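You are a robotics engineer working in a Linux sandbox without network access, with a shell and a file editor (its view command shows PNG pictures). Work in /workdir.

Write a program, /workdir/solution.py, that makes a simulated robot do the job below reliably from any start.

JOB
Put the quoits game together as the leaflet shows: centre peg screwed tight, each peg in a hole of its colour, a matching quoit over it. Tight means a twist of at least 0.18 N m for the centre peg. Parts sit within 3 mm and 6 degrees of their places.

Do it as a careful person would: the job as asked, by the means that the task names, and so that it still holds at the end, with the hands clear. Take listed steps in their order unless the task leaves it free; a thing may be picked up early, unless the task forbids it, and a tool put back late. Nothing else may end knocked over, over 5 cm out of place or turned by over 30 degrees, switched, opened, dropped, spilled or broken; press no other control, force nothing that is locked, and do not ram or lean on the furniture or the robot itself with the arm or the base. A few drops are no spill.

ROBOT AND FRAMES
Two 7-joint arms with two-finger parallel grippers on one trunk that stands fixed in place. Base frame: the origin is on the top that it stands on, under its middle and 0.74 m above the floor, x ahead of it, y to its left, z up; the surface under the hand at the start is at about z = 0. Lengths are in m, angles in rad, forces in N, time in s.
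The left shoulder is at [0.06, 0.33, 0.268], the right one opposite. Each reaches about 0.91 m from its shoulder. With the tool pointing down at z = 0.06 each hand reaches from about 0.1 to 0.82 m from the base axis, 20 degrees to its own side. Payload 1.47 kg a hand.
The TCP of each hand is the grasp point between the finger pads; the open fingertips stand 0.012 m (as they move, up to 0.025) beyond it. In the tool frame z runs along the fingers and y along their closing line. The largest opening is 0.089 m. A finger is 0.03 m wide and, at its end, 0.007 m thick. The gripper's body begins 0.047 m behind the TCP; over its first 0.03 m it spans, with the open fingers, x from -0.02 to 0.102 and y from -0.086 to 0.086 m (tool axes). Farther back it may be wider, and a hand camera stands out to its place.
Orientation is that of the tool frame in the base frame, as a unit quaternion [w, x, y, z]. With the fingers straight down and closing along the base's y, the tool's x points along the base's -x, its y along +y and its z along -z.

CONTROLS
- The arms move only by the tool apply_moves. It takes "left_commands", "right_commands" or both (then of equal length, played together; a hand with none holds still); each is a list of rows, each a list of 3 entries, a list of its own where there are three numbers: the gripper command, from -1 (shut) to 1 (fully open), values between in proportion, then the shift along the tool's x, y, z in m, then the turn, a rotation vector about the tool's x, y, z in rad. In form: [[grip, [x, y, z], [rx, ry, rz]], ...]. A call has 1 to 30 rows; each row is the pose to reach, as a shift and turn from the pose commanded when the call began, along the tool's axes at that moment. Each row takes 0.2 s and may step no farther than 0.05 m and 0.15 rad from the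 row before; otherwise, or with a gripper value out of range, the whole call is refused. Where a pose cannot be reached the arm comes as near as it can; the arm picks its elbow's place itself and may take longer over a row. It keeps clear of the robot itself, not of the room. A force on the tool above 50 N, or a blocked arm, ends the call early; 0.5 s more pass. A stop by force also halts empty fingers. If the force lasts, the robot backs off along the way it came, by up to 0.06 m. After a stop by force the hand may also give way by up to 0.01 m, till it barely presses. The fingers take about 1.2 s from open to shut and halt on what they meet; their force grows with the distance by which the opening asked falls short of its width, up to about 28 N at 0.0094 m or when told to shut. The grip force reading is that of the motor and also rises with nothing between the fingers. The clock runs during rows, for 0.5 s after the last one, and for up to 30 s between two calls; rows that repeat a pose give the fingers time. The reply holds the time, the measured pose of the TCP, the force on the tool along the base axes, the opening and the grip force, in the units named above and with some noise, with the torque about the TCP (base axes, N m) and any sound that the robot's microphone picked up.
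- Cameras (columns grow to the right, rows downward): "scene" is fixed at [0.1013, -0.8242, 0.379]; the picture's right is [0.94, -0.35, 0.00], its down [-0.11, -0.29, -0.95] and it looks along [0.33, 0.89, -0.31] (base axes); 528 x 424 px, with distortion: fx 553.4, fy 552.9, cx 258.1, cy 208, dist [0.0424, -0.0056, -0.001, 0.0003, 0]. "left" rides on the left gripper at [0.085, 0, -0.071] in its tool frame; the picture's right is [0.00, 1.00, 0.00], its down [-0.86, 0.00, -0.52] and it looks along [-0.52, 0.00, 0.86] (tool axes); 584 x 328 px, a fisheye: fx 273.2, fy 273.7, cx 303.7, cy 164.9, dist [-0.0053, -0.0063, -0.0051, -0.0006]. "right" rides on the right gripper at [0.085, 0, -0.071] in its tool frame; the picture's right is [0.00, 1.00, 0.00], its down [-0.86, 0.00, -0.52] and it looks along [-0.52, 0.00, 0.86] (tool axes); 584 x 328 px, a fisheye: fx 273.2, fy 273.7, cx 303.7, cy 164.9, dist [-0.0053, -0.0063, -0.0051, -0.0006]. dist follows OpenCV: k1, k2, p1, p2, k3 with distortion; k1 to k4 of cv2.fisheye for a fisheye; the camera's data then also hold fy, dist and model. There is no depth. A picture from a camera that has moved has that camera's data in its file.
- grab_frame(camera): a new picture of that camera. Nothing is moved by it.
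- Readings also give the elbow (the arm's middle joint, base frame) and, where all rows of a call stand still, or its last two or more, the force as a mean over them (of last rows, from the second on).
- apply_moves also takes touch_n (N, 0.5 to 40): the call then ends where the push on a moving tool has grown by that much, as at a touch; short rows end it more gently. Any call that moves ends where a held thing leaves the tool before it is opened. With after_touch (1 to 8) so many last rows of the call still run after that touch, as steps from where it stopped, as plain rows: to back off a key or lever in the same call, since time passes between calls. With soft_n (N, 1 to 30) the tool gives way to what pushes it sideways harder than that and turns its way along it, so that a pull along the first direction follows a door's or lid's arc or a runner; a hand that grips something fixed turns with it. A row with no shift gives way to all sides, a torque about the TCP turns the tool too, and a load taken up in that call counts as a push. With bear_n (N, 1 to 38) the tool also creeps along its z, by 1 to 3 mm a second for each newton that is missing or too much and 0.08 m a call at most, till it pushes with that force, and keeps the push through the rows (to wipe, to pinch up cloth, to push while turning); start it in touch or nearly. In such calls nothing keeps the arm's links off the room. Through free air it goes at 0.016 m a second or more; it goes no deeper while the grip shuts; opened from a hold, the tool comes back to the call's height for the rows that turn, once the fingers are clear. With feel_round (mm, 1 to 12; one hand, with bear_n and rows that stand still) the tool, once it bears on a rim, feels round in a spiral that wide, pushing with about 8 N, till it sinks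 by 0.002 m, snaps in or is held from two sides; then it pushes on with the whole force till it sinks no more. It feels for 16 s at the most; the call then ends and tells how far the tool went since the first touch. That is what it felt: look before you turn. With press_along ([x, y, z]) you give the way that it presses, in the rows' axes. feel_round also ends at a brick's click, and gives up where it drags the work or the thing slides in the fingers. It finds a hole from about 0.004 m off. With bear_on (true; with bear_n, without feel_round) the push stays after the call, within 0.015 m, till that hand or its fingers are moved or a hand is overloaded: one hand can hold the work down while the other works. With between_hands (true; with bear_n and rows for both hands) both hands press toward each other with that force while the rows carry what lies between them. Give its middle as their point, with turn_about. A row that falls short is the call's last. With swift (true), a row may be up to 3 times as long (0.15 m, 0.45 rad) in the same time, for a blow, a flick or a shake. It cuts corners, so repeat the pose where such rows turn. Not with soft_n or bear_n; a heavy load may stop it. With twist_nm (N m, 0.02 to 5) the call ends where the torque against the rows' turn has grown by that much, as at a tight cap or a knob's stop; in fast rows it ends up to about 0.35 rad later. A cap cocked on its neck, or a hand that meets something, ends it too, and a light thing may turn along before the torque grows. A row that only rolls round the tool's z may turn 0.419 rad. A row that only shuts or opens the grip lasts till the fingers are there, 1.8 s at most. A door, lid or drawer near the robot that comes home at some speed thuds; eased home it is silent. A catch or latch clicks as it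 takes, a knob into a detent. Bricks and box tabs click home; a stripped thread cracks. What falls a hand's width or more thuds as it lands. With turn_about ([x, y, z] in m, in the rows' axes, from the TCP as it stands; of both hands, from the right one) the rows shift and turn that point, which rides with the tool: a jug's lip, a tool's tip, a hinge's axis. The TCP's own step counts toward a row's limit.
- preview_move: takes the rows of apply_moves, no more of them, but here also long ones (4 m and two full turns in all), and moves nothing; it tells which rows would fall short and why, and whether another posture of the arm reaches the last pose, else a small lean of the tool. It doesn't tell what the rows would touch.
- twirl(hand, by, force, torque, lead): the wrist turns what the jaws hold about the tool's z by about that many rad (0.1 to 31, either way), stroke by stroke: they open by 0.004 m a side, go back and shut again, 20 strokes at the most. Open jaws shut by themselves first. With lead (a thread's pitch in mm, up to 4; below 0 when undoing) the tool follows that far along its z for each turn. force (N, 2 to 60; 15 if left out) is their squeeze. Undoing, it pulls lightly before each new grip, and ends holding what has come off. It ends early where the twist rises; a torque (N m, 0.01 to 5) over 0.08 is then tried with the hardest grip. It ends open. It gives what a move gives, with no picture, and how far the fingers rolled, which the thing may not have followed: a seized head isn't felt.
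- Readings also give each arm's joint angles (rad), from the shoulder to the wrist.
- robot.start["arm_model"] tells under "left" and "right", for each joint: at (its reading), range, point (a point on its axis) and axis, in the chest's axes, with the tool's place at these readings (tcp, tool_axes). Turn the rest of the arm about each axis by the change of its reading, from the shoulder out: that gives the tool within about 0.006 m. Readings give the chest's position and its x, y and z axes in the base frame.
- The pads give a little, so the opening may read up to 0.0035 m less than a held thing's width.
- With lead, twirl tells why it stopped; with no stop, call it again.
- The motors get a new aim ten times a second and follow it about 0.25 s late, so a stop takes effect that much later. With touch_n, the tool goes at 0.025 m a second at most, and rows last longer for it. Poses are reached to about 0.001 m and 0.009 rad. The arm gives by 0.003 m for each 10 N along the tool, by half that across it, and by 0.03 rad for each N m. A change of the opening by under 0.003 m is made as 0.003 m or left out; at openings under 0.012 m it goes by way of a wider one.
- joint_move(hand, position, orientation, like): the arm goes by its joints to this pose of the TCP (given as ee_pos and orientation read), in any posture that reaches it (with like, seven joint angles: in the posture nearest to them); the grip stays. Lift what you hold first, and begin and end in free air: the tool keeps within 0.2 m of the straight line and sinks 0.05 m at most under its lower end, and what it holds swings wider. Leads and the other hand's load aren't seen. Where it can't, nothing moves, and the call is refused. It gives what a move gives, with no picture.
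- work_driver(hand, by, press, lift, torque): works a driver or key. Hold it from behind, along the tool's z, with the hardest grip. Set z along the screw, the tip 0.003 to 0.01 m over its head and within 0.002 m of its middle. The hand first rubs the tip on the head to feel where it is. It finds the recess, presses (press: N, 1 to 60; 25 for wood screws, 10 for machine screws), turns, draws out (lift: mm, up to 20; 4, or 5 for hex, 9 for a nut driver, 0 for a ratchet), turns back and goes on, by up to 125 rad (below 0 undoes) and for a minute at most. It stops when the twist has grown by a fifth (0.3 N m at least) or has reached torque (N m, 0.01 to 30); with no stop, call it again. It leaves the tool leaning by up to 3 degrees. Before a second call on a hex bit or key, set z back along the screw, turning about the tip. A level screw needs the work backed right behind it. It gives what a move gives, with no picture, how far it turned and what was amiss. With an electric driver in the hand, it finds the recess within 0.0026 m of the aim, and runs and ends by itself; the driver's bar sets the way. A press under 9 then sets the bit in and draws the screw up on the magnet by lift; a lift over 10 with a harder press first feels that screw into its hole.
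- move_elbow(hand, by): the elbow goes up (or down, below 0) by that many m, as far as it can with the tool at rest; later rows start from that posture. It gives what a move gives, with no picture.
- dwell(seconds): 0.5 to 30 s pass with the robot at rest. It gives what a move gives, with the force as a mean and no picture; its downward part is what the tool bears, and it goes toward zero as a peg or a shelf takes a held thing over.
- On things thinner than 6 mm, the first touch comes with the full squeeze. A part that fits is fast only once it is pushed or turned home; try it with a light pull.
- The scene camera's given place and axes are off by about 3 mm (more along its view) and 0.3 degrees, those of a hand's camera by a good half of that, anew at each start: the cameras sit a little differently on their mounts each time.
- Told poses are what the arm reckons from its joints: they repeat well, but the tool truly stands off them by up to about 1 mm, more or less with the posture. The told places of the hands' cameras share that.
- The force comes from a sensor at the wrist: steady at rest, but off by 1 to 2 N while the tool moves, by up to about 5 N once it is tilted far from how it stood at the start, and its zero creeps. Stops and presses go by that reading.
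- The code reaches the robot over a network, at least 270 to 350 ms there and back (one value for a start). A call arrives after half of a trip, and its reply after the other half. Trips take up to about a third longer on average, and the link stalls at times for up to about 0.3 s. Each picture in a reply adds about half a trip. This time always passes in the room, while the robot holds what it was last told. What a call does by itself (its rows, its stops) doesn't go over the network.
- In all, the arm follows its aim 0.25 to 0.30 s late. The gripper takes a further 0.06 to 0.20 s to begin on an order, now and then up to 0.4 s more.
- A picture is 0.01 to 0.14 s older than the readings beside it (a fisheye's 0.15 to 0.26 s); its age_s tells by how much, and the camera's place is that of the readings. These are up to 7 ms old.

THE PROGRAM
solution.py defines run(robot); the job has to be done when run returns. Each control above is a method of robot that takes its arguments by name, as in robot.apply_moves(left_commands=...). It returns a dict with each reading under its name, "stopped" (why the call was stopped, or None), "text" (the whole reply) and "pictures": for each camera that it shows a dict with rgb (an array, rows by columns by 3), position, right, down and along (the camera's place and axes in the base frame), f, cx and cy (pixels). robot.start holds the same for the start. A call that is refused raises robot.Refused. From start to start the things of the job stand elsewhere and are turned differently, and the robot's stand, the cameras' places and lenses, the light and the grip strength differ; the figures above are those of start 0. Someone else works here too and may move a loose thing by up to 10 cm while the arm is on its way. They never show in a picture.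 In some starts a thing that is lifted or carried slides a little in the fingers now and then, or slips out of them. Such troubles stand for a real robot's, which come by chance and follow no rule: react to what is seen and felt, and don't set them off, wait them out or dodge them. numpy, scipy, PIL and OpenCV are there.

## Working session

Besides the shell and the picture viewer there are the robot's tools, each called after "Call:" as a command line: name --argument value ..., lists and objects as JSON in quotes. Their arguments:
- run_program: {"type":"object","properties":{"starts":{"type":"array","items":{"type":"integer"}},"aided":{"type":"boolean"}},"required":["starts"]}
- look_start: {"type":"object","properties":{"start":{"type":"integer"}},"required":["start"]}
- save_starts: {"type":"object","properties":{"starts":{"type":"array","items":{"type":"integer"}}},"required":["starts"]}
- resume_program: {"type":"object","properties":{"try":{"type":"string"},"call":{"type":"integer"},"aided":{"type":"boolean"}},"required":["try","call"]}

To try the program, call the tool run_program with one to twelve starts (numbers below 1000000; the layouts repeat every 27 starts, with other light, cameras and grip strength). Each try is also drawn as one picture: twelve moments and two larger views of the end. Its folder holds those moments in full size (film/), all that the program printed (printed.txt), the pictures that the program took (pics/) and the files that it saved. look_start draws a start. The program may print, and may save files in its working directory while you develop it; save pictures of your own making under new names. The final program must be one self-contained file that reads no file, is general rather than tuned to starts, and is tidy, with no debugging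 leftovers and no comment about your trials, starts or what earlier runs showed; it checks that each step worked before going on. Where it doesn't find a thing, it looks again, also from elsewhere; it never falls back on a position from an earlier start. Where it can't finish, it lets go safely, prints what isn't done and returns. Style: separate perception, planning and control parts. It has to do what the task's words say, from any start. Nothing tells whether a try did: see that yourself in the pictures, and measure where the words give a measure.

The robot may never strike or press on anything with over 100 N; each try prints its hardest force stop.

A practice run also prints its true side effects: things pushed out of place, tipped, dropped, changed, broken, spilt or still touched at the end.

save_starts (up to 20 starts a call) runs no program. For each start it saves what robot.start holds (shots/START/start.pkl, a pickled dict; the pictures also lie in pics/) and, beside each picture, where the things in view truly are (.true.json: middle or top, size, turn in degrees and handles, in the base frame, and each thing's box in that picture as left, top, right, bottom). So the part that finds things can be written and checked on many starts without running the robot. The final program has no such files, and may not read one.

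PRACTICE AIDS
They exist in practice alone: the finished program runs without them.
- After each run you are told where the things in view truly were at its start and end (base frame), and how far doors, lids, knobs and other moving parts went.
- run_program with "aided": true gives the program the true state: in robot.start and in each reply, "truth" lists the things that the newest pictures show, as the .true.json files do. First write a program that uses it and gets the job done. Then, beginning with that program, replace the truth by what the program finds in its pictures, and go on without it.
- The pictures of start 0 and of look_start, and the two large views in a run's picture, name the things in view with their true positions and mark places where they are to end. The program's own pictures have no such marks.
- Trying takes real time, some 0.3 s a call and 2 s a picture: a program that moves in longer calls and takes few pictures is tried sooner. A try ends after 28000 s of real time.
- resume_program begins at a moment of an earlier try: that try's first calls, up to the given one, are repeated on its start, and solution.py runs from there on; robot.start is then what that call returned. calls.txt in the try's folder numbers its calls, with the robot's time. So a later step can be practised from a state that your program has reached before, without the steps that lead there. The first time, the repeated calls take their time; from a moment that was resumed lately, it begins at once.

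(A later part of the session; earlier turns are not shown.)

```bash
cd /workdir && cat build.sh && wc -l src/*.py && cat src/00_head.py src/10_arm.py src/20_parts.py
```

```text
#!/bin/bash
# concatenates the modules; "./build.sh dev" appends the practice harness
cd /workdir
python3 - "$@" <<'P'
import sys,glob
parts=[open(f).read().strip('\n') for f in sorted(glob.glob('src/[0-9]*.py'))]
text='\n\n\n'.join(parts)+'\n'
open('tmp/sol.py','w').write(text)
if len(sys.argv)>1:
    for extra in sys.argv[1:]:
        if extra!='final': text+='\n\n'+open(f'tmp/{extra}.py').read()
    open('solution.py','w').write(text)
P
   95 src/00_head.py
  170 src/10_arm.py
  132 src/20_parts.py
  143 src/30_view.py
  165 src/40_search.py
  190 src/50_edges.py
  353 src/60_plan.py
  141 src/70_site.py
 1389 total
"""Assembles the quoits game with two arms and their hand cameras.

The file has four parts:
  MODELS      sizes of the game's parts, and the arms' kinematics and shapes
  PERCEPTION  colours, search for the parts and the room, exact poses from edges
  PLANNING    clearances, postures, paths, grasps and the place to build on
  CONTROL     moves, checked steps and the order of the job

Lengths are in m, angles in rad, forces in N. A pose is a 4 x 4 matrix, in the
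base frame unless its name says otherwise.
"""
from dataclasses import dataclass, field, replace

import cv2
import numpy as np
from scipy import ndimage
from scipy.sparse import csgraph
from scipy.spatial.transform import Rotation

HANDS = ("left", "right")
UP = np.array([0.0, 0.0, 1.0])


class Trouble(Exception):
    """A step could not be done, or did not work."""


# =============================================================================
# MODELS
# =============================================================================

def wrap(angle, period=2 * np.pi):
    return (angle + period / 2) % period - period / 2


def unit(vector):
    return vector / (np.linalg.norm(vector, axis=-1, keepdims=True) + 1e-12)


def shift(x=0.0, y=0.0, z=0.0):
    pose = np.eye(4)
    pose[:3, 3] = x, y, z
    return pose


def turn(x=0.0, y=0.0, z=0.0):
    pose = np.eye(4)
    pose[:3, :3] = Rotation.from_rotvec([x, y, z]).as_matrix()
    return pose


def flat_pose(x, y, yaw=0.0, z=0.0):
    return shift(x, y, z) @ turn(z=yaw)


def inverse(pose):
    return np.linalg.inv(pose)


def carry(pose, points):
    """Points given in a pose's frame, in the frame that the pose is given in."""
    return np.asarray(points, float) @ pose[:3, :3].T + pose[:3, 3]


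def rotvec(pose):
    return Rotation.from_matrix(pose[..., :3, :3]).as_rotvec()


def heading(pose):
    return np.arctan2(pose[1, 0], pose[0, 0])


def lean(pose):
    """Angle between a pose's z and the vertical."""
    return np.arccos(np.clip(pose[2, 2], -1, 1))


def apart(pose, other):
    """Distance between two poses, seen from above."""
    return np.hypot(*(pose[:2, 3] - other[:2, 3]))


def circle(radius, z=0.0, count=24, x=0.0):
    angles = np.arange(count) * 2 * np.pi / count
    return np.c_[x + radius * np.cos(angles), radius * np.sin(angles), np.full(count, z)]


def lattice(xs, ys, zs):
    return np.stack(np.meshgrid(xs, ys, zs, indexing="ij"), -1).reshape(-1, 3).astype(float)


def balls(points, radius):
    """Spheres as rows of x, y, z and radius."""
    points = np.atleast_2d(points)
    return np.c_[points, np.full(len(points), radius)]
# ---- The robot --------------------------------------------------------------

FULL_GAP = 0.0887
TOOL_DOWN = np.diag([1.0, -1.0, -1.0, 1.0])
EYE = np.array([0.085, 0.0, -0.071])  # the hand camera, in the tool frame
GAZE = np.array([-0.36, 0.0, 0.93])  # a way in which it sees past the fingertips
JOINT_AXES = np.array([[0, 0, 1], [0, 1, 0]] * 3 + [[0, 0, 1]], float)
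# Capsules round the right arm's links (the left arm is its mirror image), with all joints
# at zero and seen from the shoulder: number of joints before the link, two ends, radius.
LINK_CAPSULES = (
    (0, (0, 0, -0.245), (0, 0, -0.12), 0.056),
    (1, (0, 0, -0.08), (0, 0, -0.04), 0.054),
    (1, (0, -0.015, 0), (0, 0.03, 0), 0.057),
    (2, (0, 0.08, -0.005), (0, 0.08, 0.12), 0.054),
    (2, (0, 0.04, 0.115), (0, 0, 0.115), 0.054),
    (2, (0, 0, 0.155), (0, 0, 0.195), 0.05),
    (3, (0.02, 0.015, 0.235), (0.0525, 0.035, 0.293), 0.047),
    (3, (0.0525, 0, 0.293), (0.0525, -0.035, 0.293), 0.047),
    (4, (0.0525, -0.068, 0.293), (-0.025, -0.068, 0.385), 0.046),
    (4, (-0.025, -0.01, 0.385), (-0.025, 0, 0.49), 0.045),
    (5, (-0.025, -0.015, 0.525), (-0.025, -0.06, 0.58), 0.038),
    (5, (-0.025, -0.055, 0.615), (-0.025, -0.05, 0.64), 0.042),
    (6, (-0.025, 0.022, 0.6355), (-0.065, 0, 0.6355), 0.046),
    (6, (-0.101, 0, 0.63), (-0.101, 0, 0.72), 0.046),
)


def tool_down(yaw, pitch=0.0):
    """Fingers down with the camera toward `yaw`, then tilted so that the camera's side rises."""
    return turn(z=yaw) @ TOOL_DOWN @ turn(y=pitch)


def finger_reach(gap):
    """How far the fingertips stand beyond the TCP; the linkage lengthens as it shuts."""
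    return np.sqrt(0.055 ** 2 - (0.0355 - (FULL_GAP - gap) / 2) ** 2) - 0.030


def hand_balls(gap):
    """Spheres round the gripper at this opening, in the tool frame."""
    pad, tip = gap / 2, finger_reach(gap)
    knuckle = np.array([0, pad + 0.012, tip - 0.041])
    joint = np.array([0, pad + 0.046, tip - 0.068])
    finger = np.vstack([
        balls(lattice([-0.012, -0.004, 0.004, 0.012], [pad + 0.0035], [tip - 0.004]), 0.0045),
        balls(lattice([-0.009, 0.009], [pad + 0.0065], [tip - 0.016, tip - 0.03]), 0.008),
        balls([knuckle, (knuckle + [0, 0.02, -0.055]) / 2], 0.013),
        balls(np.linspace(knuckle, joint, 4)[1:], 0.01),
        balls((joint + [0, 0.04, -0.1]) / 2, 0.012)])
    return np.vstack([
        finger, finger * [1, -1, 1, 1],
        balls(lattice([0], [-0.034, 0, 0.034], [-0.069]), 0.024),
        balls(lattice([0], [-0.02, 0.02], [-0.1, -0.14]), 0.04),
        balls([-0.04, 0, -0.1], 0.026),
        balls([0.055, 0, -0.11], 0.024),
        balls([0.093, 0, -0.083], 0.03)])


class Arm:
    """Kinematics and shape of one arm; all methods work on stacks of postures."""

    def __init__(self, start, hand):
        model = start["arm_model"][hand]
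        chest = np.eye(4)
        chest[:3, :3], chest[:3, 3] = np.transpose(start["chest axes"]), start["chest position"]
        self.limits = np.array(model["range"])
        points, axes, undo = [], [], chest
        for point, axis, angle in zip(model["point"], model["axis"], model["at"]):
            axis = unit(np.array(axis))
            points.append(carry(undo, point))
            axes.append(undo[:3, :3] @ axis)
            undo = undo @ shift(*point) @ turn(*(-angle * axis)) @ inverse(shift(*point))
        tool = shift(*model["tcp"])
        tool[:3, :3] = Rotation.from_matrix(np.transpose(model["tool_axes"])).as_matrix()
        self.points, self.axes, self.rest_tool = np.array(points), np.array(axes), undo @ tool
        self.signs = np.sign(np.sum(self.axes * JOINT_AXES, axis=1))
        self.shoulder = np.r_[self.points[0, :2], self.points[1, 2]]
        in_plane = np.array([1.0, 0.0, 1.0])
        self.upper_arm = (self.points[3] - self.shoulder) * in_plane
        self.forearm = (self.points[5] - self.points[3]) * in_plane
        self.wrist_to_tcp = (self.rest_tool[:3, 3] - self.points[5]) * in_plane
        self.cross = np.array([np.cross(np.eye(3), axis) for axis in self.axes])
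        links, spheres, mirror = [], [], [1, -np.sign(self.shoulder[1]), 1]
        for link, a, b, radius in LINK_CAPSULES:
            count = int(np.linalg.norm(np.subtract(a, b)) / 0.045) + 2
            links += [link] * count
            spheres.append(balls(np.linspace(a, b, count) * mirror + self.shoulder, radius))
        self.ball_link, self.link_balls = np.array(links), np.vstack(spheres)

    def frames(self, postures):
        """Motion of the base and of each link away from the zero posture."""
        angles = np.atleast_2d(postures)[..., None, None]
        steps = np.zeros((len(angles), 7, 4, 4))
        steps[..., :3, :3] = np.eye(3) + np.sin(angles) * self.cross + (1 - np.cos(angles)) * (self.cross @ self.cross)
        steps[..., :3, 3] = self.points - (steps[..., :3, :3] @ self.points[..., None])[..., 0]
        steps[..., 3, 3] = 1
        frames = np.tile(np.eye(4), (len(angles), 8, 1, 1))
        for joint in range(7):
            frames[:, joint + 1] = frames[:, joint] @ steps[:, joint]
        return frames

    def tool(self, postures):
        return self.frames(postures)[:, 7] @ self.rest_tool

    def spheres(self, postures, tool_balls):
        """Centres and radii of the links' spheres, followed by those that ride on the tool."""
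        frames = self.frames(postures)
        links, tool = frames[:, self.ball_link], frames[:, 7] @ self.rest_tool
        on_links = (links[..., :3, :3] @ self.link_balls[:, :3, None])[..., 0] + links[..., :3, 3]
        on_tool = tool_balls[:, :3] @ tool[:, :3, :3].transpose(0, 2, 1) + tool[:, None, :3, 3]
        return np.concatenate([on_links, on_tool], axis=1), np.r_[self.link_balls[:, 3], tool_balls[:, 3]]

    def follow(self, postures, targets, rounds=12):
        """Postures at the target poses with the least joint motion, and what is still missing."""
        postures = np.array(np.atleast_2d(postures), float)
        for _ in range(rounds):
            frames = self.frames(postures)
            tool = frames[:, 7] @ self.rest_tool
            error = np.hstack([targets[..., :3, 3] - tool[:, :3, 3],
                               0.3 * rotvec(targets[..., :3, :3] @ tool[:, :3, :3].transpose(0, 2, 1))])
            if np.abs(error).max() < 2e-4:
                break
            axes = (frames[:, :7, :3, :3] @ self.axes[..., None])[..., 0]
            points = (frames[:, :7, :3, :3] @ self.points[..., None])[..., 0] + frames[:, :7, :3, 3]
            jacobian = np.concatenate([np.cross(axes, tool[:, None, :3, 3] - points), 0.3 * axes], axis=2)
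            normal = jacobian.transpose(0, 2, 1) @ jacobian + 1e-4 * np.eye(6)
            step = (jacobian @ np.linalg.solve(normal, error[..., None]))[..., 0]
            postures += step * np.minimum(1, 0.25 / (np.abs(step).max(axis=1, keepdims=True) + 1e-9))
        return postures, np.linalg.norm(error, axis=1)

    def _reach_wrist(self, poses, twist, roll):
        """Joints 1, 2 and 4 for given joints 3 and 7, and by how much the wrist's axes then fail to meet."""
        axes = poses[..., :3, :3] @ self.rest_tool[:3, :3].T
        cos, sin = np.cos(roll)[..., None], np.sin(roll)[..., None]
        x6, y6 = axes[..., 0] * cos - axes[..., 1] * sin, axes[..., 0] * sin + axes[..., 1] * cos
        wrist = poses[..., :3, 3] - self.shoulder - x6 * self.wrist_to_tcp[0] - axes[..., 2] * self.wrist_to_tcp[2]
        (ux, _, uz), (fx, _, fz) = self.upper_arm, self.forearm
        upper, fore = np.hypot(ux, uz), np.hypot(fx, fz)
        bend = (np.sum(wrist ** 2, axis=-1) - upper ** 2 - fore ** 2) / (2 * upper * fore)
        q4 = np.arccos(np.clip(bend, -1, 1)) + np.arctan2(ux, uz) - np.arctan2(fx, fz)
        out, high = ux + fx * np.cos(q4) + fz * np.sin(q4), uz - fx * np.sin(q4) + fz * np.cos(q4)
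        span = np.hypot(out * np.cos(twist), high)
        polar = np.arccos(np.clip(wrist[..., 2] / span, -1, 1))
        q2 = polar - np.arctan2(out * np.cos(twist), high)
        q1 = np.arctan2(wrist[..., 1], wrist[..., 0]) - np.arctan2(out * np.sin(twist), span * np.sin(polar))
        x, y, z = np.sin(q4) * np.cos(twist), np.sin(q4) * np.sin(twist), np.cos(q4)
        x, z = x * np.cos(q2) + z * np.sin(q2), z * np.cos(q2) - x * np.sin(q2)
        z5 = np.stack([x * np.cos(q1) - y * np.sin(q1), x * np.sin(q1) + y * np.cos(q1), z], axis=-1)
        return q1, q2, q4, np.sum(z5 * y6, axis=-1)

    def postures(self, poses, twists=(0.0,)):
        """Elbow-up postures that reach the poses, and for each the index of its pose."""
        poses, twists, rolls = np.asarray(poses), np.asarray(twists), np.linspace(-np.pi, np.pi, 37)
        miss = self._reach_wrist(poses[:, None, None], twists[None, :, None], rolls[None, None, :])[3]
        index, which, cell = np.nonzero(miss[..., :-1] * miss[..., 1:] < 0)
        if not len(index):
            return np.zeros((0, 7)), index
        before, after = miss[index, which, cell], miss[index, which, cell + 1]
        roll = rolls[cell] + (rolls[1] - rolls[0]) * before / (before - after)
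        q1, q2, q4, _ = self._reach_wrist(poses[index], twists[which], roll)
        found = np.c_[wrap(q1), q2, twists[which], q4, 0 * q1, 0 * q1, roll]
        rest = (self.frames(found * self.signs)[:, 4, :3, :3].transpose(0, 2, 1) @ poses[index, :3, :3]
                @ self.rest_tool[:3, :3].T @ Rotation.from_euler("z", -roll[:, None]).as_matrix())
        found[:, 4], found[:, 5] = np.arctan2(-rest[:, 0, 1], rest[:, 1, 1]), np.arctan2(-rest[:, 2, 0], rest[:, 2, 2])
        found *= self.signs
        near = np.linalg.norm(self.tool(found)[:, :3, 3] - poses[index, :3, 3], axis=1) < 0.01
        good = near & self.within_limits(found)
        return found[good], index[good]

    def within_limits(self, postures, margin=0.1):
        return np.all((postures > self.limits[:, 0] + margin) & (postures < self.limits[:, 1] - margin), axis=-1)
# ---- The game ---------------------------------------------------------------
# A bar's, a quoit's and the holder's frame lies in the middle of its underside, x along
# its length. A peg's frame lies in its lower end, z toward its head.

BAR = (0.270, 0.045, 0.020)
HOLE_OFFSET, DISC_RADIUS, HOLE_RADIUS = 0.1084, 0.019, 0.0065
STUD_TOP = 0.032
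HOLDER = (0.200, 0.050, 0.022)
LEAFLET = (0.420, 0.193, 0.265)
QUOIT_RADIUS, QUOIT_TUBE = 0.036, 0.007
PEG_LENGTH, PEG_RADIUS, TENON_LENGTH, TENON_RADIUS = 0.096, 0.009, 0.015, 0.006
CENTRE_LENGTH, CENTRE_RADIUS, COLLAR_LENGTH, COLLAR_RADIUS = 0.117, 0.013, 0.018, 0.015
PEG_FOOT = HOLDER[2] - TENON_LENGTH


@dataclass
class Solid:
    """A box, or a cylinder about its z, with rounded edges."""
    pose: np.ndarray
    half: tuple
    rounding: float = 0.0
    cylinder: bool = False

    def distance(self, points):
        local = np.abs((points - self.pose[:3, 3]) @ self.pose[:3, :3])
        if self.cylinder:
            local[..., 0], local[..., 1] = np.hypot(local[..., 0], local[..., 1]), 0
        beyond = np.maximum(local - self.half, 0)
        return np.sqrt(np.einsum("...i,...i", beyond, beyond)) - self.rounding


def block(pose, size):
    return Solid(pose @ shift(z=size[2] / 2), tuple(np.divide(size, 2)))


def post(pose, radius, length):
    return Solid(pose @ shift(z=length / 2), (radius, radius, length / 2), cylinder=True)


@dataclass(eq=False)
class Part:
    kind: str  # "bar", "quoit", "peg", "centre peg" or "holder"
    colour: str
    pose: np.ndarray = field(repr=False)

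    @property
    def name(self):
        if self.kind == "bar":
            return "lower bar" if self.colour == "red" else "upper bar"
        return f"{self.colour} {self.kind}" if self.kind in ("quoit", "peg") else self.kind

    @property
    def is_rod(self):
        return self.kind in ("peg", "centre peg")

    @property
    def lying(self):
        return self.is_rod and lean(self.pose) > 0.8

    @property
    def rod(self):
        """Radius and length of a peg."""
        return (PEG_RADIUS, PEG_LENGTH) if self.kind == "peg" else (CENTRE_RADIUS, CENTRE_LENGTH)

    @property
    def middle(self):
        return carry(self.pose, [0, 0, self.rod[1] / 2 if self.is_rod else 0.01])

    def at(self, pose):
        return Part(self.kind, self.colour, pose)

    def solids(self):
        if self.kind == "bar":
            stud = [post(self.pose, 0.004, STUD_TOP)] if self.colour == "red" else []
            return [block(self.pose, BAR)] + stud
        if self.kind == "holder":
            return [block(self.pose, HOLDER)]
        if self.kind == "quoit":
            return [Solid(self.pose @ shift(z=QUOIT_TUBE), (QUOIT_RADIUS, QUOIT_RADIUS, 0), QUOIT_TUBE, True)]
        return [post(self.pose, *self.rod)]

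    def balls(self):
        """Spheres that fill the part, in its own frame."""
        if self.kind == "bar":
            return balls(lattice(np.linspace(-0.126, 0.126, 11), [-0.013, 0.013], [0.01]), 0.01)
        if self.kind == "quoit":
            return balls(circle(QUOIT_RADIUS, QUOIT_TUBE, 16), QUOIT_TUBE)
        radius, length = self.rod
        return balls(lattice([0], [0], np.linspace(radius, length - radius, 6)), radius)


def lying_pose(part, x=0.0, y=0.0, yaw=0.0):
    """A peg on the table with its middle at x, y and its head toward `yaw`."""
    radius, length = part.rod
    sag = (COLLAR_RADIUS - CENTRE_RADIUS) / 0.09 if part.kind == "centre peg" else 0.0
    return flat_pose(x, y, yaw, radius + sag * length / 2) @ turn(y=np.pi / 2 + sag) @ shift(z=-length / 2)


def mast_solids():
    slope = -0.2
    return [post(shift(), 0.052, 0.045), post(shift(-0.02), 0.04, 0.09),
            block(shift(-0.0175, 0, 0.08), (0.19, 0.06, 0.035)),
            post(shift(-0.015, 0, 0.1) @ turn(y=slope), 0.022, 0.45),
            post(shift(-0.015, 0, 0.1) @ turn(y=slope) @ shift(z=0.42), 0.03, 0.45),
            block(shift(-0.17, 0, 0.88), (0.24, 0.26, 0.25))]


def foot_solids(arm):
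    """An arm's flange and its cable plugs."""
    x, y, _ = arm.shoulder
    return [post(shift(x, y), 0.065, 0.012), block(shift(x - 0.07, y), (0.06, 0.05, 0.06))]


@dataclass
class Room:
    """The table, whose frame has its y toward the wall, and the leaflet, which faces away from its y."""
    table: np.ndarray
    half_size: np.ndarray
    leaflet: np.ndarray

    def solids(self):
        width, depth, height = LEAFLET
        face = self.leaflet @ shift(z=height / 2) @ turn(x=np.arctan2(height, depth))
        return [block(self.table @ shift(0, self.half_size[1] + 0.26, -0.5), (6.0, 0.5, 3.0)),
                Solid(face, (width / 2, np.hypot(depth, height) / 2, 0.002), 0.012),
                block(self.leaflet @ shift(y=depth / 4), (width + 0.02, depth / 2, height / 2)),
                block(self.leaflet, (width + 0.02, depth, 0.005))]

    def inset(self, points):
        """How far points lie inside the table's edge."""
        local = carry(inverse(self.table), points)[..., :2]
        return np.min(self.half_size - np.abs(local), axis=-1)
```

```bash
cd /workdir && cat src/30_view.py src/40_search.py
```

```text
# =============================================================================
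# PERCEPTION
# =============================================================================

# ---- Pictures ---------------------------------------------------------------

COLOURS = ("red", "blue", "yellow", "wood", "brown", "mat", "pale")


def ramp(value, low, high):
    return np.clip((value - low) / (high - low), 0, 1)


def colour_shares(rgb):
    """How much each pixel has of each of COLOURS. The green mat serves as the white balance."""
    log = np.log(cv2.GaussianBlur(rgb.astype(np.float32), (0, 0), 0.6) + 8)
    red, blue, light = log[..., 0] - log[..., 1], log[..., 2] - log[..., 1], log.mean(axis=-1)
    green = (red + blue < -0.15) & (red < 0.08) & (blue < 0.1) & (blue > -0.6) & (light > 3.6)
    mat = [np.median(c[green]) for c in (red, blue, light)] if green.mean() > 0.03 else (-0.08, -0.18, 4.7)
    red, blue, light = red - mat[0], blue - mat[1], light - mat[2]
    lit = ramp(light, -2.2, -1.7)
    is_red = ramp(red + np.minimum(blue, 0), 0.55, 0.8)
    is_blue = ramp(blue - 0.5 * np.maximum(red, 0), 0.28, 0.48) * lit
    is_yellow = ramp(-blue - red, -0.02, 0.1) * ramp(-blue, 0.2, 0.3)
    is_wood = ramp(red - blue, 0.12, 0.22) * ramp(red, 0.09, 0.16) * (1 - is_red) * (1 - is_yellow)
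    is_brown = is_wood * ramp(red, 0.3, 0.42) * ramp(-light, -0.1, 0.15)
    is_mat = (1 - ramp(np.hypot(red, blue), 0.08, 0.15)) * lit * ramp(-light, -0.6, -0.4)
    is_pale = (1 - ramp(np.hypot(red - 0.12, blue - 0.16), 0.1, 0.2)) * ramp(light, -0.3, 0.1)
    return np.stack([is_red, is_blue, is_yellow, is_wood, is_brown, is_mat, is_pale], axis=-1).astype(np.float32)


def pixels_at(image, uv):
    """Bilinear samples of an image at any array of pixel positions."""
    flat = uv.reshape(-1, 2).astype(np.float32)
    padded = np.resize(flat, (-(-len(flat) // 1024), 1024, 2))
    image = image.reshape(image.shape[:2] + (-1,))
    values = [cv2.remap(image[..., k:k + 4], padded, None, cv2.INTER_LINEAR).reshape(padded.size // 2, -1)
              for k in range(0, image.shape[2], 4)]
    return np.hstack(values)[:len(flat)].reshape(uv.shape[:-1] + (-1,))


class View:
    """A picture with its camera. `mount` corrects the camera's given pose."""

    def __init__(self, picture, mount=np.eye(4)):
        self.rgb = np.asarray(picture["rgb"], np.float32)
        self.given = shift(*picture["position"])
        axes = np.transpose([picture["right"], picture["down"], picture["along"]])
        self.given[:3, :3] = Rotation.from_matrix(axes).as_matrix()
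        self.pose = self.given @ mount
        self.focal = np.array([picture["f"], picture.get("fy", picture["f"])])
        self.centre = np.array([picture["cx"], picture["cy"]])
        self.fisheye = picture.get("model") == "fisheye"
        self.dist = list(picture.get("dist", [0.0] * 5))
        self.shares = colour_shares(self.rgb)
        rows, columns = np.indices(self.rgb.shape[:2])
        self.offsets = (np.stack([columns, rows], axis=-1) - self.centre) / self.focal
        self.usable = (np.linalg.norm(self.offsets, axis=-1) < 1.0).astype(np.float32)
        self.usable[[0, -1]] = self.usable[:, [0, -1]] = 0

    @property
    def eye(self):
        return self.pose[:3, 3]

    def project(self, points, pose=None):
        pose = self.pose if pose is None else pose
        x, y, z = np.moveaxis((points - pose[:3, 3]) @ pose[:3, :3], -1, 0)
        if self.fisheye:
            k1, k2, k3, k4 = self.dist
            radius = np.hypot(x, y) + 1e-9
            angle = np.minimum(np.arctan2(radius, z), 1.4)
            a2 = angle * angle
            scale = angle * (1 + a2 * (k1 + a2 * (k2 + a2 * (k3 + a2 * k4)))) / radius
            u, v = x * scale, y * scale
        else:
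            k1, k2, p1, p2, k3 = self.dist
            z = np.maximum(z, 1e-6)
            x, y = np.clip(x / z, -1.2, 1.2), np.clip(y / z, -1.2, 1.2)
            r2 = x * x + y * y
            scale = 1 + r2 * (k1 + r2 * (k2 + r2 * k3))
            u, v = x * scale + 2 * p1 * x * y + p2 * (r2 + 2 * x * x), y * scale + p1 * (r2 + 2 * y * y) + 2 * p2 * x * y
        return np.stack([u, v], axis=-1) * self.focal + self.centre

    def hide(self, centres, radii):
        """Marks the pixels that these spheres cover as unusable."""
        offsets = self.offsets[1::3, 1::3]
        size = np.linalg.norm(offsets, axis=-1, keepdims=True)
        angle = size if self.fisheye else np.arctan(size)
        rays = np.concatenate([unit(offsets) * np.sin(angle), np.cos(angle)], axis=-1) @ self.pose[:3, :3].T
        distance = np.linalg.norm(centres - self.eye, axis=1)
        seen = distance > 1.6 * radii
        covered = (rays @ unit(centres[seen] - self.eye).T > np.sqrt(1 - (radii[seen] / distance[seen]) ** 2)).any(axis=-1)
        self.usable *= 1 - cv2.resize(covered.astype(np.float32), self.usable.shape[::-1])

    def sees(self, points):
        return pixels_at(self.usable, self.project(points))[..., 0] > 0.5

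    def sample(self, points):
        """Colour shares at points, and a weight that grows with the picture's detail there."""
        uv = self.project(points)
        distance = np.linalg.norm(points - self.eye, axis=-1)
        detail = (self.eye[2] / distance ** 3) ** 1.5 * (1.0 if self.fisheye else 2.0)
        return pixels_at(self.shares, uv), detail * (pixels_at(self.usable, uv)[..., 0] > 0.5)


def blend(views, points):
    """Weighted mean of what several views show at points, and the summed weight."""
    total, weight = 0.0, 0.0
    for view in views:
        shares, detail = view.sample(points)
        total, weight = total + shares * detail[..., None], weight + detail
    return total / (weight[..., None] + 1e-9), weight


class ColourMap:
    """What several views show on a few level sheets over a square of the table."""
    HEIGHTS = np.array([0.0, 0.01, 0.02, 0.04, 0.065, 0.09, 0.12, 0.15])

    def __init__(self, views, centre, half_size, cell):
        self.views, self.cell = views, cell
        self.xs, self.ys = (np.arange(c - half_size, c + half_size, cell) for c in centre[:2])
        self.sheets = {}

    def sheet(self, index):
        if index not in self.sheets:
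            points = lattice(self.xs, self.ys, [self.HEIGHTS[index]]).reshape(len(self.xs), len(self.ys), 3)
            shares, weight = blend(self.views, points)
            self.sheets[index] = np.dstack([shares, weight]).astype(np.float32)
        return self.sheets[index]

    def sample(self, points):
        level = np.searchsorted((self.HEIGHTS[1:] + self.HEIGHTS[:-1]) / 2, points[..., 2])
        uv = (points[..., [1, 0]] - [self.ys[0], self.xs[0]]) / self.cell
        values = np.zeros(points.shape[:-1] + (len(COLOURS) + 1,), np.float32)
        for index in np.unique(level):
            values[level == index] = pixels_at(self.sheet(index), uv[level == index])
        return values[..., :-1], values[..., -1]

    def places(self, colour, height, least=0.35):
        """Where a sheet shows a colour."""
        sheet = self.sheet(int(np.argmin(np.abs(self.HEIGHTS - height))))
        i, j = np.nonzero(sheet[..., COLOURS.index(colour)] > least)
        return np.c_[self.xs[i], self.ys[j]]
# ---- Search for parts -------------------------------------------------------

@dataclass
class Patch:
    """Points on or round a part, and the colours that they have to show (or, below zero, must not)."""
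    points: np.ndarray
    colours: dict
    floor: float = 0.0  # the score when the colours are wrong
    unseen: float = 0.0  # the score when the patch is hidden

    def score(self, source, poses):
        shares, weight = source.sample(self.points @ poses[:, :3, :3].transpose(0, 2, 1) + poses[:, None, :3, 3])
        gains = np.array([self.colours.get(colour, 0.0) for colour in COLOURS], np.float32)
        seen = weight > 0.05
        mean = np.sum(shares @ gains * seen, axis=1) / np.maximum(seen.sum(axis=1), 1) + (gains.min() < 0)
        return np.where(seen.mean(axis=1) > 0.4, self.floor + (1 - self.floor) * np.clip(mean, 0, 1), self.unseen)


def patches_of(part):
    """What a part looks like where it lies or stands on its own."""
    own, other = {part.colour: 1.0}, {part.colour: -1.0}
    if part.kind == "bar":
        discs = [circle(0.0135, BAR[2], 8, side * HOLE_OFFSET) for side in (1, -1)]
        top = lattice([-0.085, -0.065, -0.04, 0.04, 0.065, 0.085], [-0.016, 0.016], [BAR[2]])
        return [Patch(np.vstack(discs), own), Patch(discs[0], own, unseen=0.8), Patch(discs[1], own, unseen=0.8),
                Patch(top, {"wood": 1.0}), Patch(top * [1, 2.2, 1], {"wood": -1.0}, 0.3, 0.8)]
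    if part.kind == "holder":
        top = lattice(np.linspace(-0.092, 0.092, 9), [-0.017, 0.017], [HOLDER[2]])
        ends = lattice([-0.112, 0.112], [-0.012, 0.012], [HOLDER[2]])
        return [Patch(top, {"brown": 1.0, "red": 0.6, "blue": 0.6}), Patch(top, {"brown": 2.0}),
                Patch(top * [1, 2.2, 1], {"brown": -1.0}, 0.3, 0.8), Patch(ends, {"brown": -1.0}, 0.5, 0.8)]
    if part.kind == "quoit":
        ring = circle(QUOIT_RADIUS, 0.01)
        return [Patch(ring, {part.colour: 2.5}), Patch(ring, {part.colour: 1.0, "wood": 1.0}),
                Patch(circle(0.017, 0.01, 8), {"mat": 1.0}), Patch(circle(0.051, 0.01, 12), other, 0.3, 0.8)]
    radius, length = part.rod
    if part.lying:
        start = 0.022 if part.kind == "peg" else 0.006
        shaft = lattice([0], [-0.4 * radius, 0.4 * radius], np.linspace(start, length - 0.007, 8))
        foot = {"wood": 1.0} if part.kind == "peg" else own
        return [Patch(shaft, own), Patch(shaft[[0, 7, 8, 15]], own), Patch(lattice([0], [0], [0.005, 0.009]), foot, 0.4),
                Patch(shaft * [1, 4.6, 1], {"mat": 1.0}, 0.1, 0.6), Patch(lattice([0], [0], [-0.008, length + 0.01]), other, 0.3, 0.7)]
    heights = ColourMap.HEIGHTS - (PEG_FOOT if part.kind == "peg" else 0.0)
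    on = [Patch(circle(0.5 * radius, z, 4), own) for z in heights[3:6]]
    above = heights[6 if part.kind == "peg" else 7]
    return on + [Patch(circle(radius + 0.009, heights[4], 8), other, 0.3), Patch(circle(0.002, above, 3), other, 0.5, 0.8)]


def likeness(source, part, poses):
    """From 0 to 1: how well the part, at each of the poses, explains what a view or a colour map shows."""
    scores, alive = np.ones(len(poses)), np.arange(len(poses))
    for patch in patches_of(part):
        if len(alive):
            scores[alive] *= patch.score(source, poses[alive])
            alive = alive[scores[alive] > 0.03]
    return scores


def flat_poses(places, yaws, local=np.eye(4)):
    """`local` turned by each of the yaws and moved to each of the places."""
    poses = np.tile([turn(z=yaw) @ local for yaw in yaws], (len(places), 1, 1, 1))
    poses[..., :2, 3] += np.asarray(places)[:, None, :2]
    return poses.reshape(-1, 4, 4)


def search(colour_map, part, least=0.2):
    """The places at which the map shows a part like this one, as (score, part), the best first."""
    if part.kind == "bar":
        height, turns, local = BAR[2], 60, shift(-HOLE_OFFSET, 0.0135)
    elif part.kind == "holder":
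        height, turns, local = HOLDER[2], 36, shift(y=0.017)
    elif part.kind == "quoit":
        height, turns, local = 0.01, 12, shift(QUOIT_RADIUS)
    elif part.lying:
        height, turns, local = 0.01, 24, lying_pose(part)
    else:
        height, turns, local = 0.065, 1, shift(z=PEG_FOOT if part.kind == "peg" else 0.0)
    places = colour_map.places(part.colour, height)
    if turns > 1 and len(places):
        places = places[np.unique(np.round(places / 0.006), axis=0, return_index=True)[1]]
    if not len(places):
        return []
    poses = flat_poses(places, np.arange(turns) * 2 * np.pi / turns, local)
    scores = likeness(colour_map, part, poses)
    middles = poses[:, :2, :3] @ carry(inverse(part.pose), part.middle) + poses[:, :2, 3]
    found = []
    while scores.max() > least / 2 and len(found) < 8:
        best = np.argmax(scores)
        found.append(sharpen(colour_map, part.at(poses[best]), turning=turns > 12))
        scores[np.linalg.norm(middles - middles[best], axis=1) < (0.025 if turns == 1 else 0.06)] = 0
    return sorted([item for item in found if item[0] > least], key=lambda item: -item[0])


def sharpen(source, part, turning):
    """Moves a part to the middle of the nearby poses that fit best."""
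    for step in (0.003, 0.0015):
        moves = lattice(step * np.arange(-2, 3), step * np.arange(-2, 3), 8 * step * np.arange(-2, 3) if turning else [0])
        centred = shift(*-part.middle[:2]) @ part.pose
        poses = np.array([flat_pose(*move) @ centred for move in moves + [*part.middle[:2], 0]])
        scores = likeness(source, part, poses)
        move = np.average(moves, axis=0, weights=(scores / (scores.max() + 1e-9)) ** 8 + 1e-12)
        part = part.at(flat_pose(*(move + [*part.middle[:2], 0])) @ centred)
    return scores.max(), part


# ---- Search for the table and the leaflet -----------------------------------

def find_table(colour_map):
    """Pose and half size of the rectangle round the mat on which the robot stands."""
    sheet = colour_map.sheet(0)
    mat = ndimage.binary_opening(sheet[..., COLOURS.index("mat")] > 0.6, iterations=3)
    labels, count = ndimage.label(mat)
    places = lattice(colour_map.xs, colour_map.ys, [0]).reshape(*mat.shape, 3)
    close = np.linalg.norm(places - [0.2, 0, 0], axis=-1) < 0.4
    if not (mat & close).any():
        raise Trouble("the table is not in view")
    mat = labels == np.argmax(np.bincount(labels[mat & close], minlength=count + 1))
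    rim = places[ndimage.binary_dilation(mat, iterations=5) & (sheet[..., COLOURS.index("wood")] > 0.4)]

    def straightness(yaw):
        cells = np.round((carry(turn(z=-yaw), rim)[:, :2] + 3) / (2 * colour_map.cell)).astype(int)
        return sum(np.sum(np.bincount(cells[:, axis]) ** 3.0) for axis in (0, 1))

    frame = turn(z=max(np.radians(np.arange(0, 90, 0.5)), key=straightness))
    low, high = np.percentile(carry(frame.T, places[mat])[:, :2], [0.2, 99.8], axis=0)
    return frame @ shift(*(low + high) / 2), (high - low) / 2


def leaflet_likeness(views, poses):
    """The leaflet's face is pale and hides the mat from every view; mat shows close round its foot."""
    width, depth, height = LEAFLET

    def on_face(xs, rises):
        return lattice(xs, [0], rises) @ [[1, 0, 0], [0, 1, 0], [0, depth, height]] - [0, depth / 2, 0]

    def most(points, colour):
        points = points @ poses[:, :3, :3].transpose(0, 2, 1) + poses[:, None, :3, 3]
        samples = [view.sample(points) for view in views]
        return np.max([shares[..., COLOURS.index(colour)] * (weight > 0.1) for shares, weight in samples], axis=0).mean(axis=1)

    across, inner, outer = np.linspace(-0.2, 0.2, 7), width / 2 - 0.008, width / 2 + 0.012
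    foot, sides = on_face(across, [0.025]), on_face([-inner, inner], [0.05, 0.15, 0.3])
    return ((1 - most(foot, "mat")) * most(foot, "pale") * (1 - most(sides, "mat")) * (0.3 + 0.7 * most(sides, "pale"))
            * most(lattice(across, [-depth / 2 - 0.012], [0]), "mat")
            * (0.3 + 0.7 * most(on_face([-outer, outer], [0.05, 0.15, 0.3]), "mat")))


def find_room(colour_map):
    """The leaflet stands with its back to the wall, along one of the table's sides."""
    table, half_size = find_table(colour_map)
    best = (0.0, None)
    for quarter in range(4):
        frame, half = table @ turn(z=quarter * np.pi / 2), np.roll(half_size, quarter)
        places = lattice(np.arange(0.15 - half[0], half[0] - 0.15, 0.02), half[1] - np.arange(0.06, 0.24, 0.012), [0])
        poses = frame @ flat_poses(places, np.radians([-8, -4, 0, 4, 8]))
        if len(poses):
            leaflet = poses[np.argmax(leaflet_likeness(colour_map.views, poses))]
            steps = np.arange(-3, 4)
            poses = leaflet @ flat_poses(lattice(0.005 * steps, 0.003 * steps, [0]), 0.015 * steps)
            scores = leaflet_likeness(colour_map.views, poses)
            if scores.max() > best[0]:
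                best = (scores.max(), Room(frame, half, poses[np.argmax(scores)]))
    if best[0] < 0.15:
        raise Trouble("the leaflet is not in view")
    return best[1]
```

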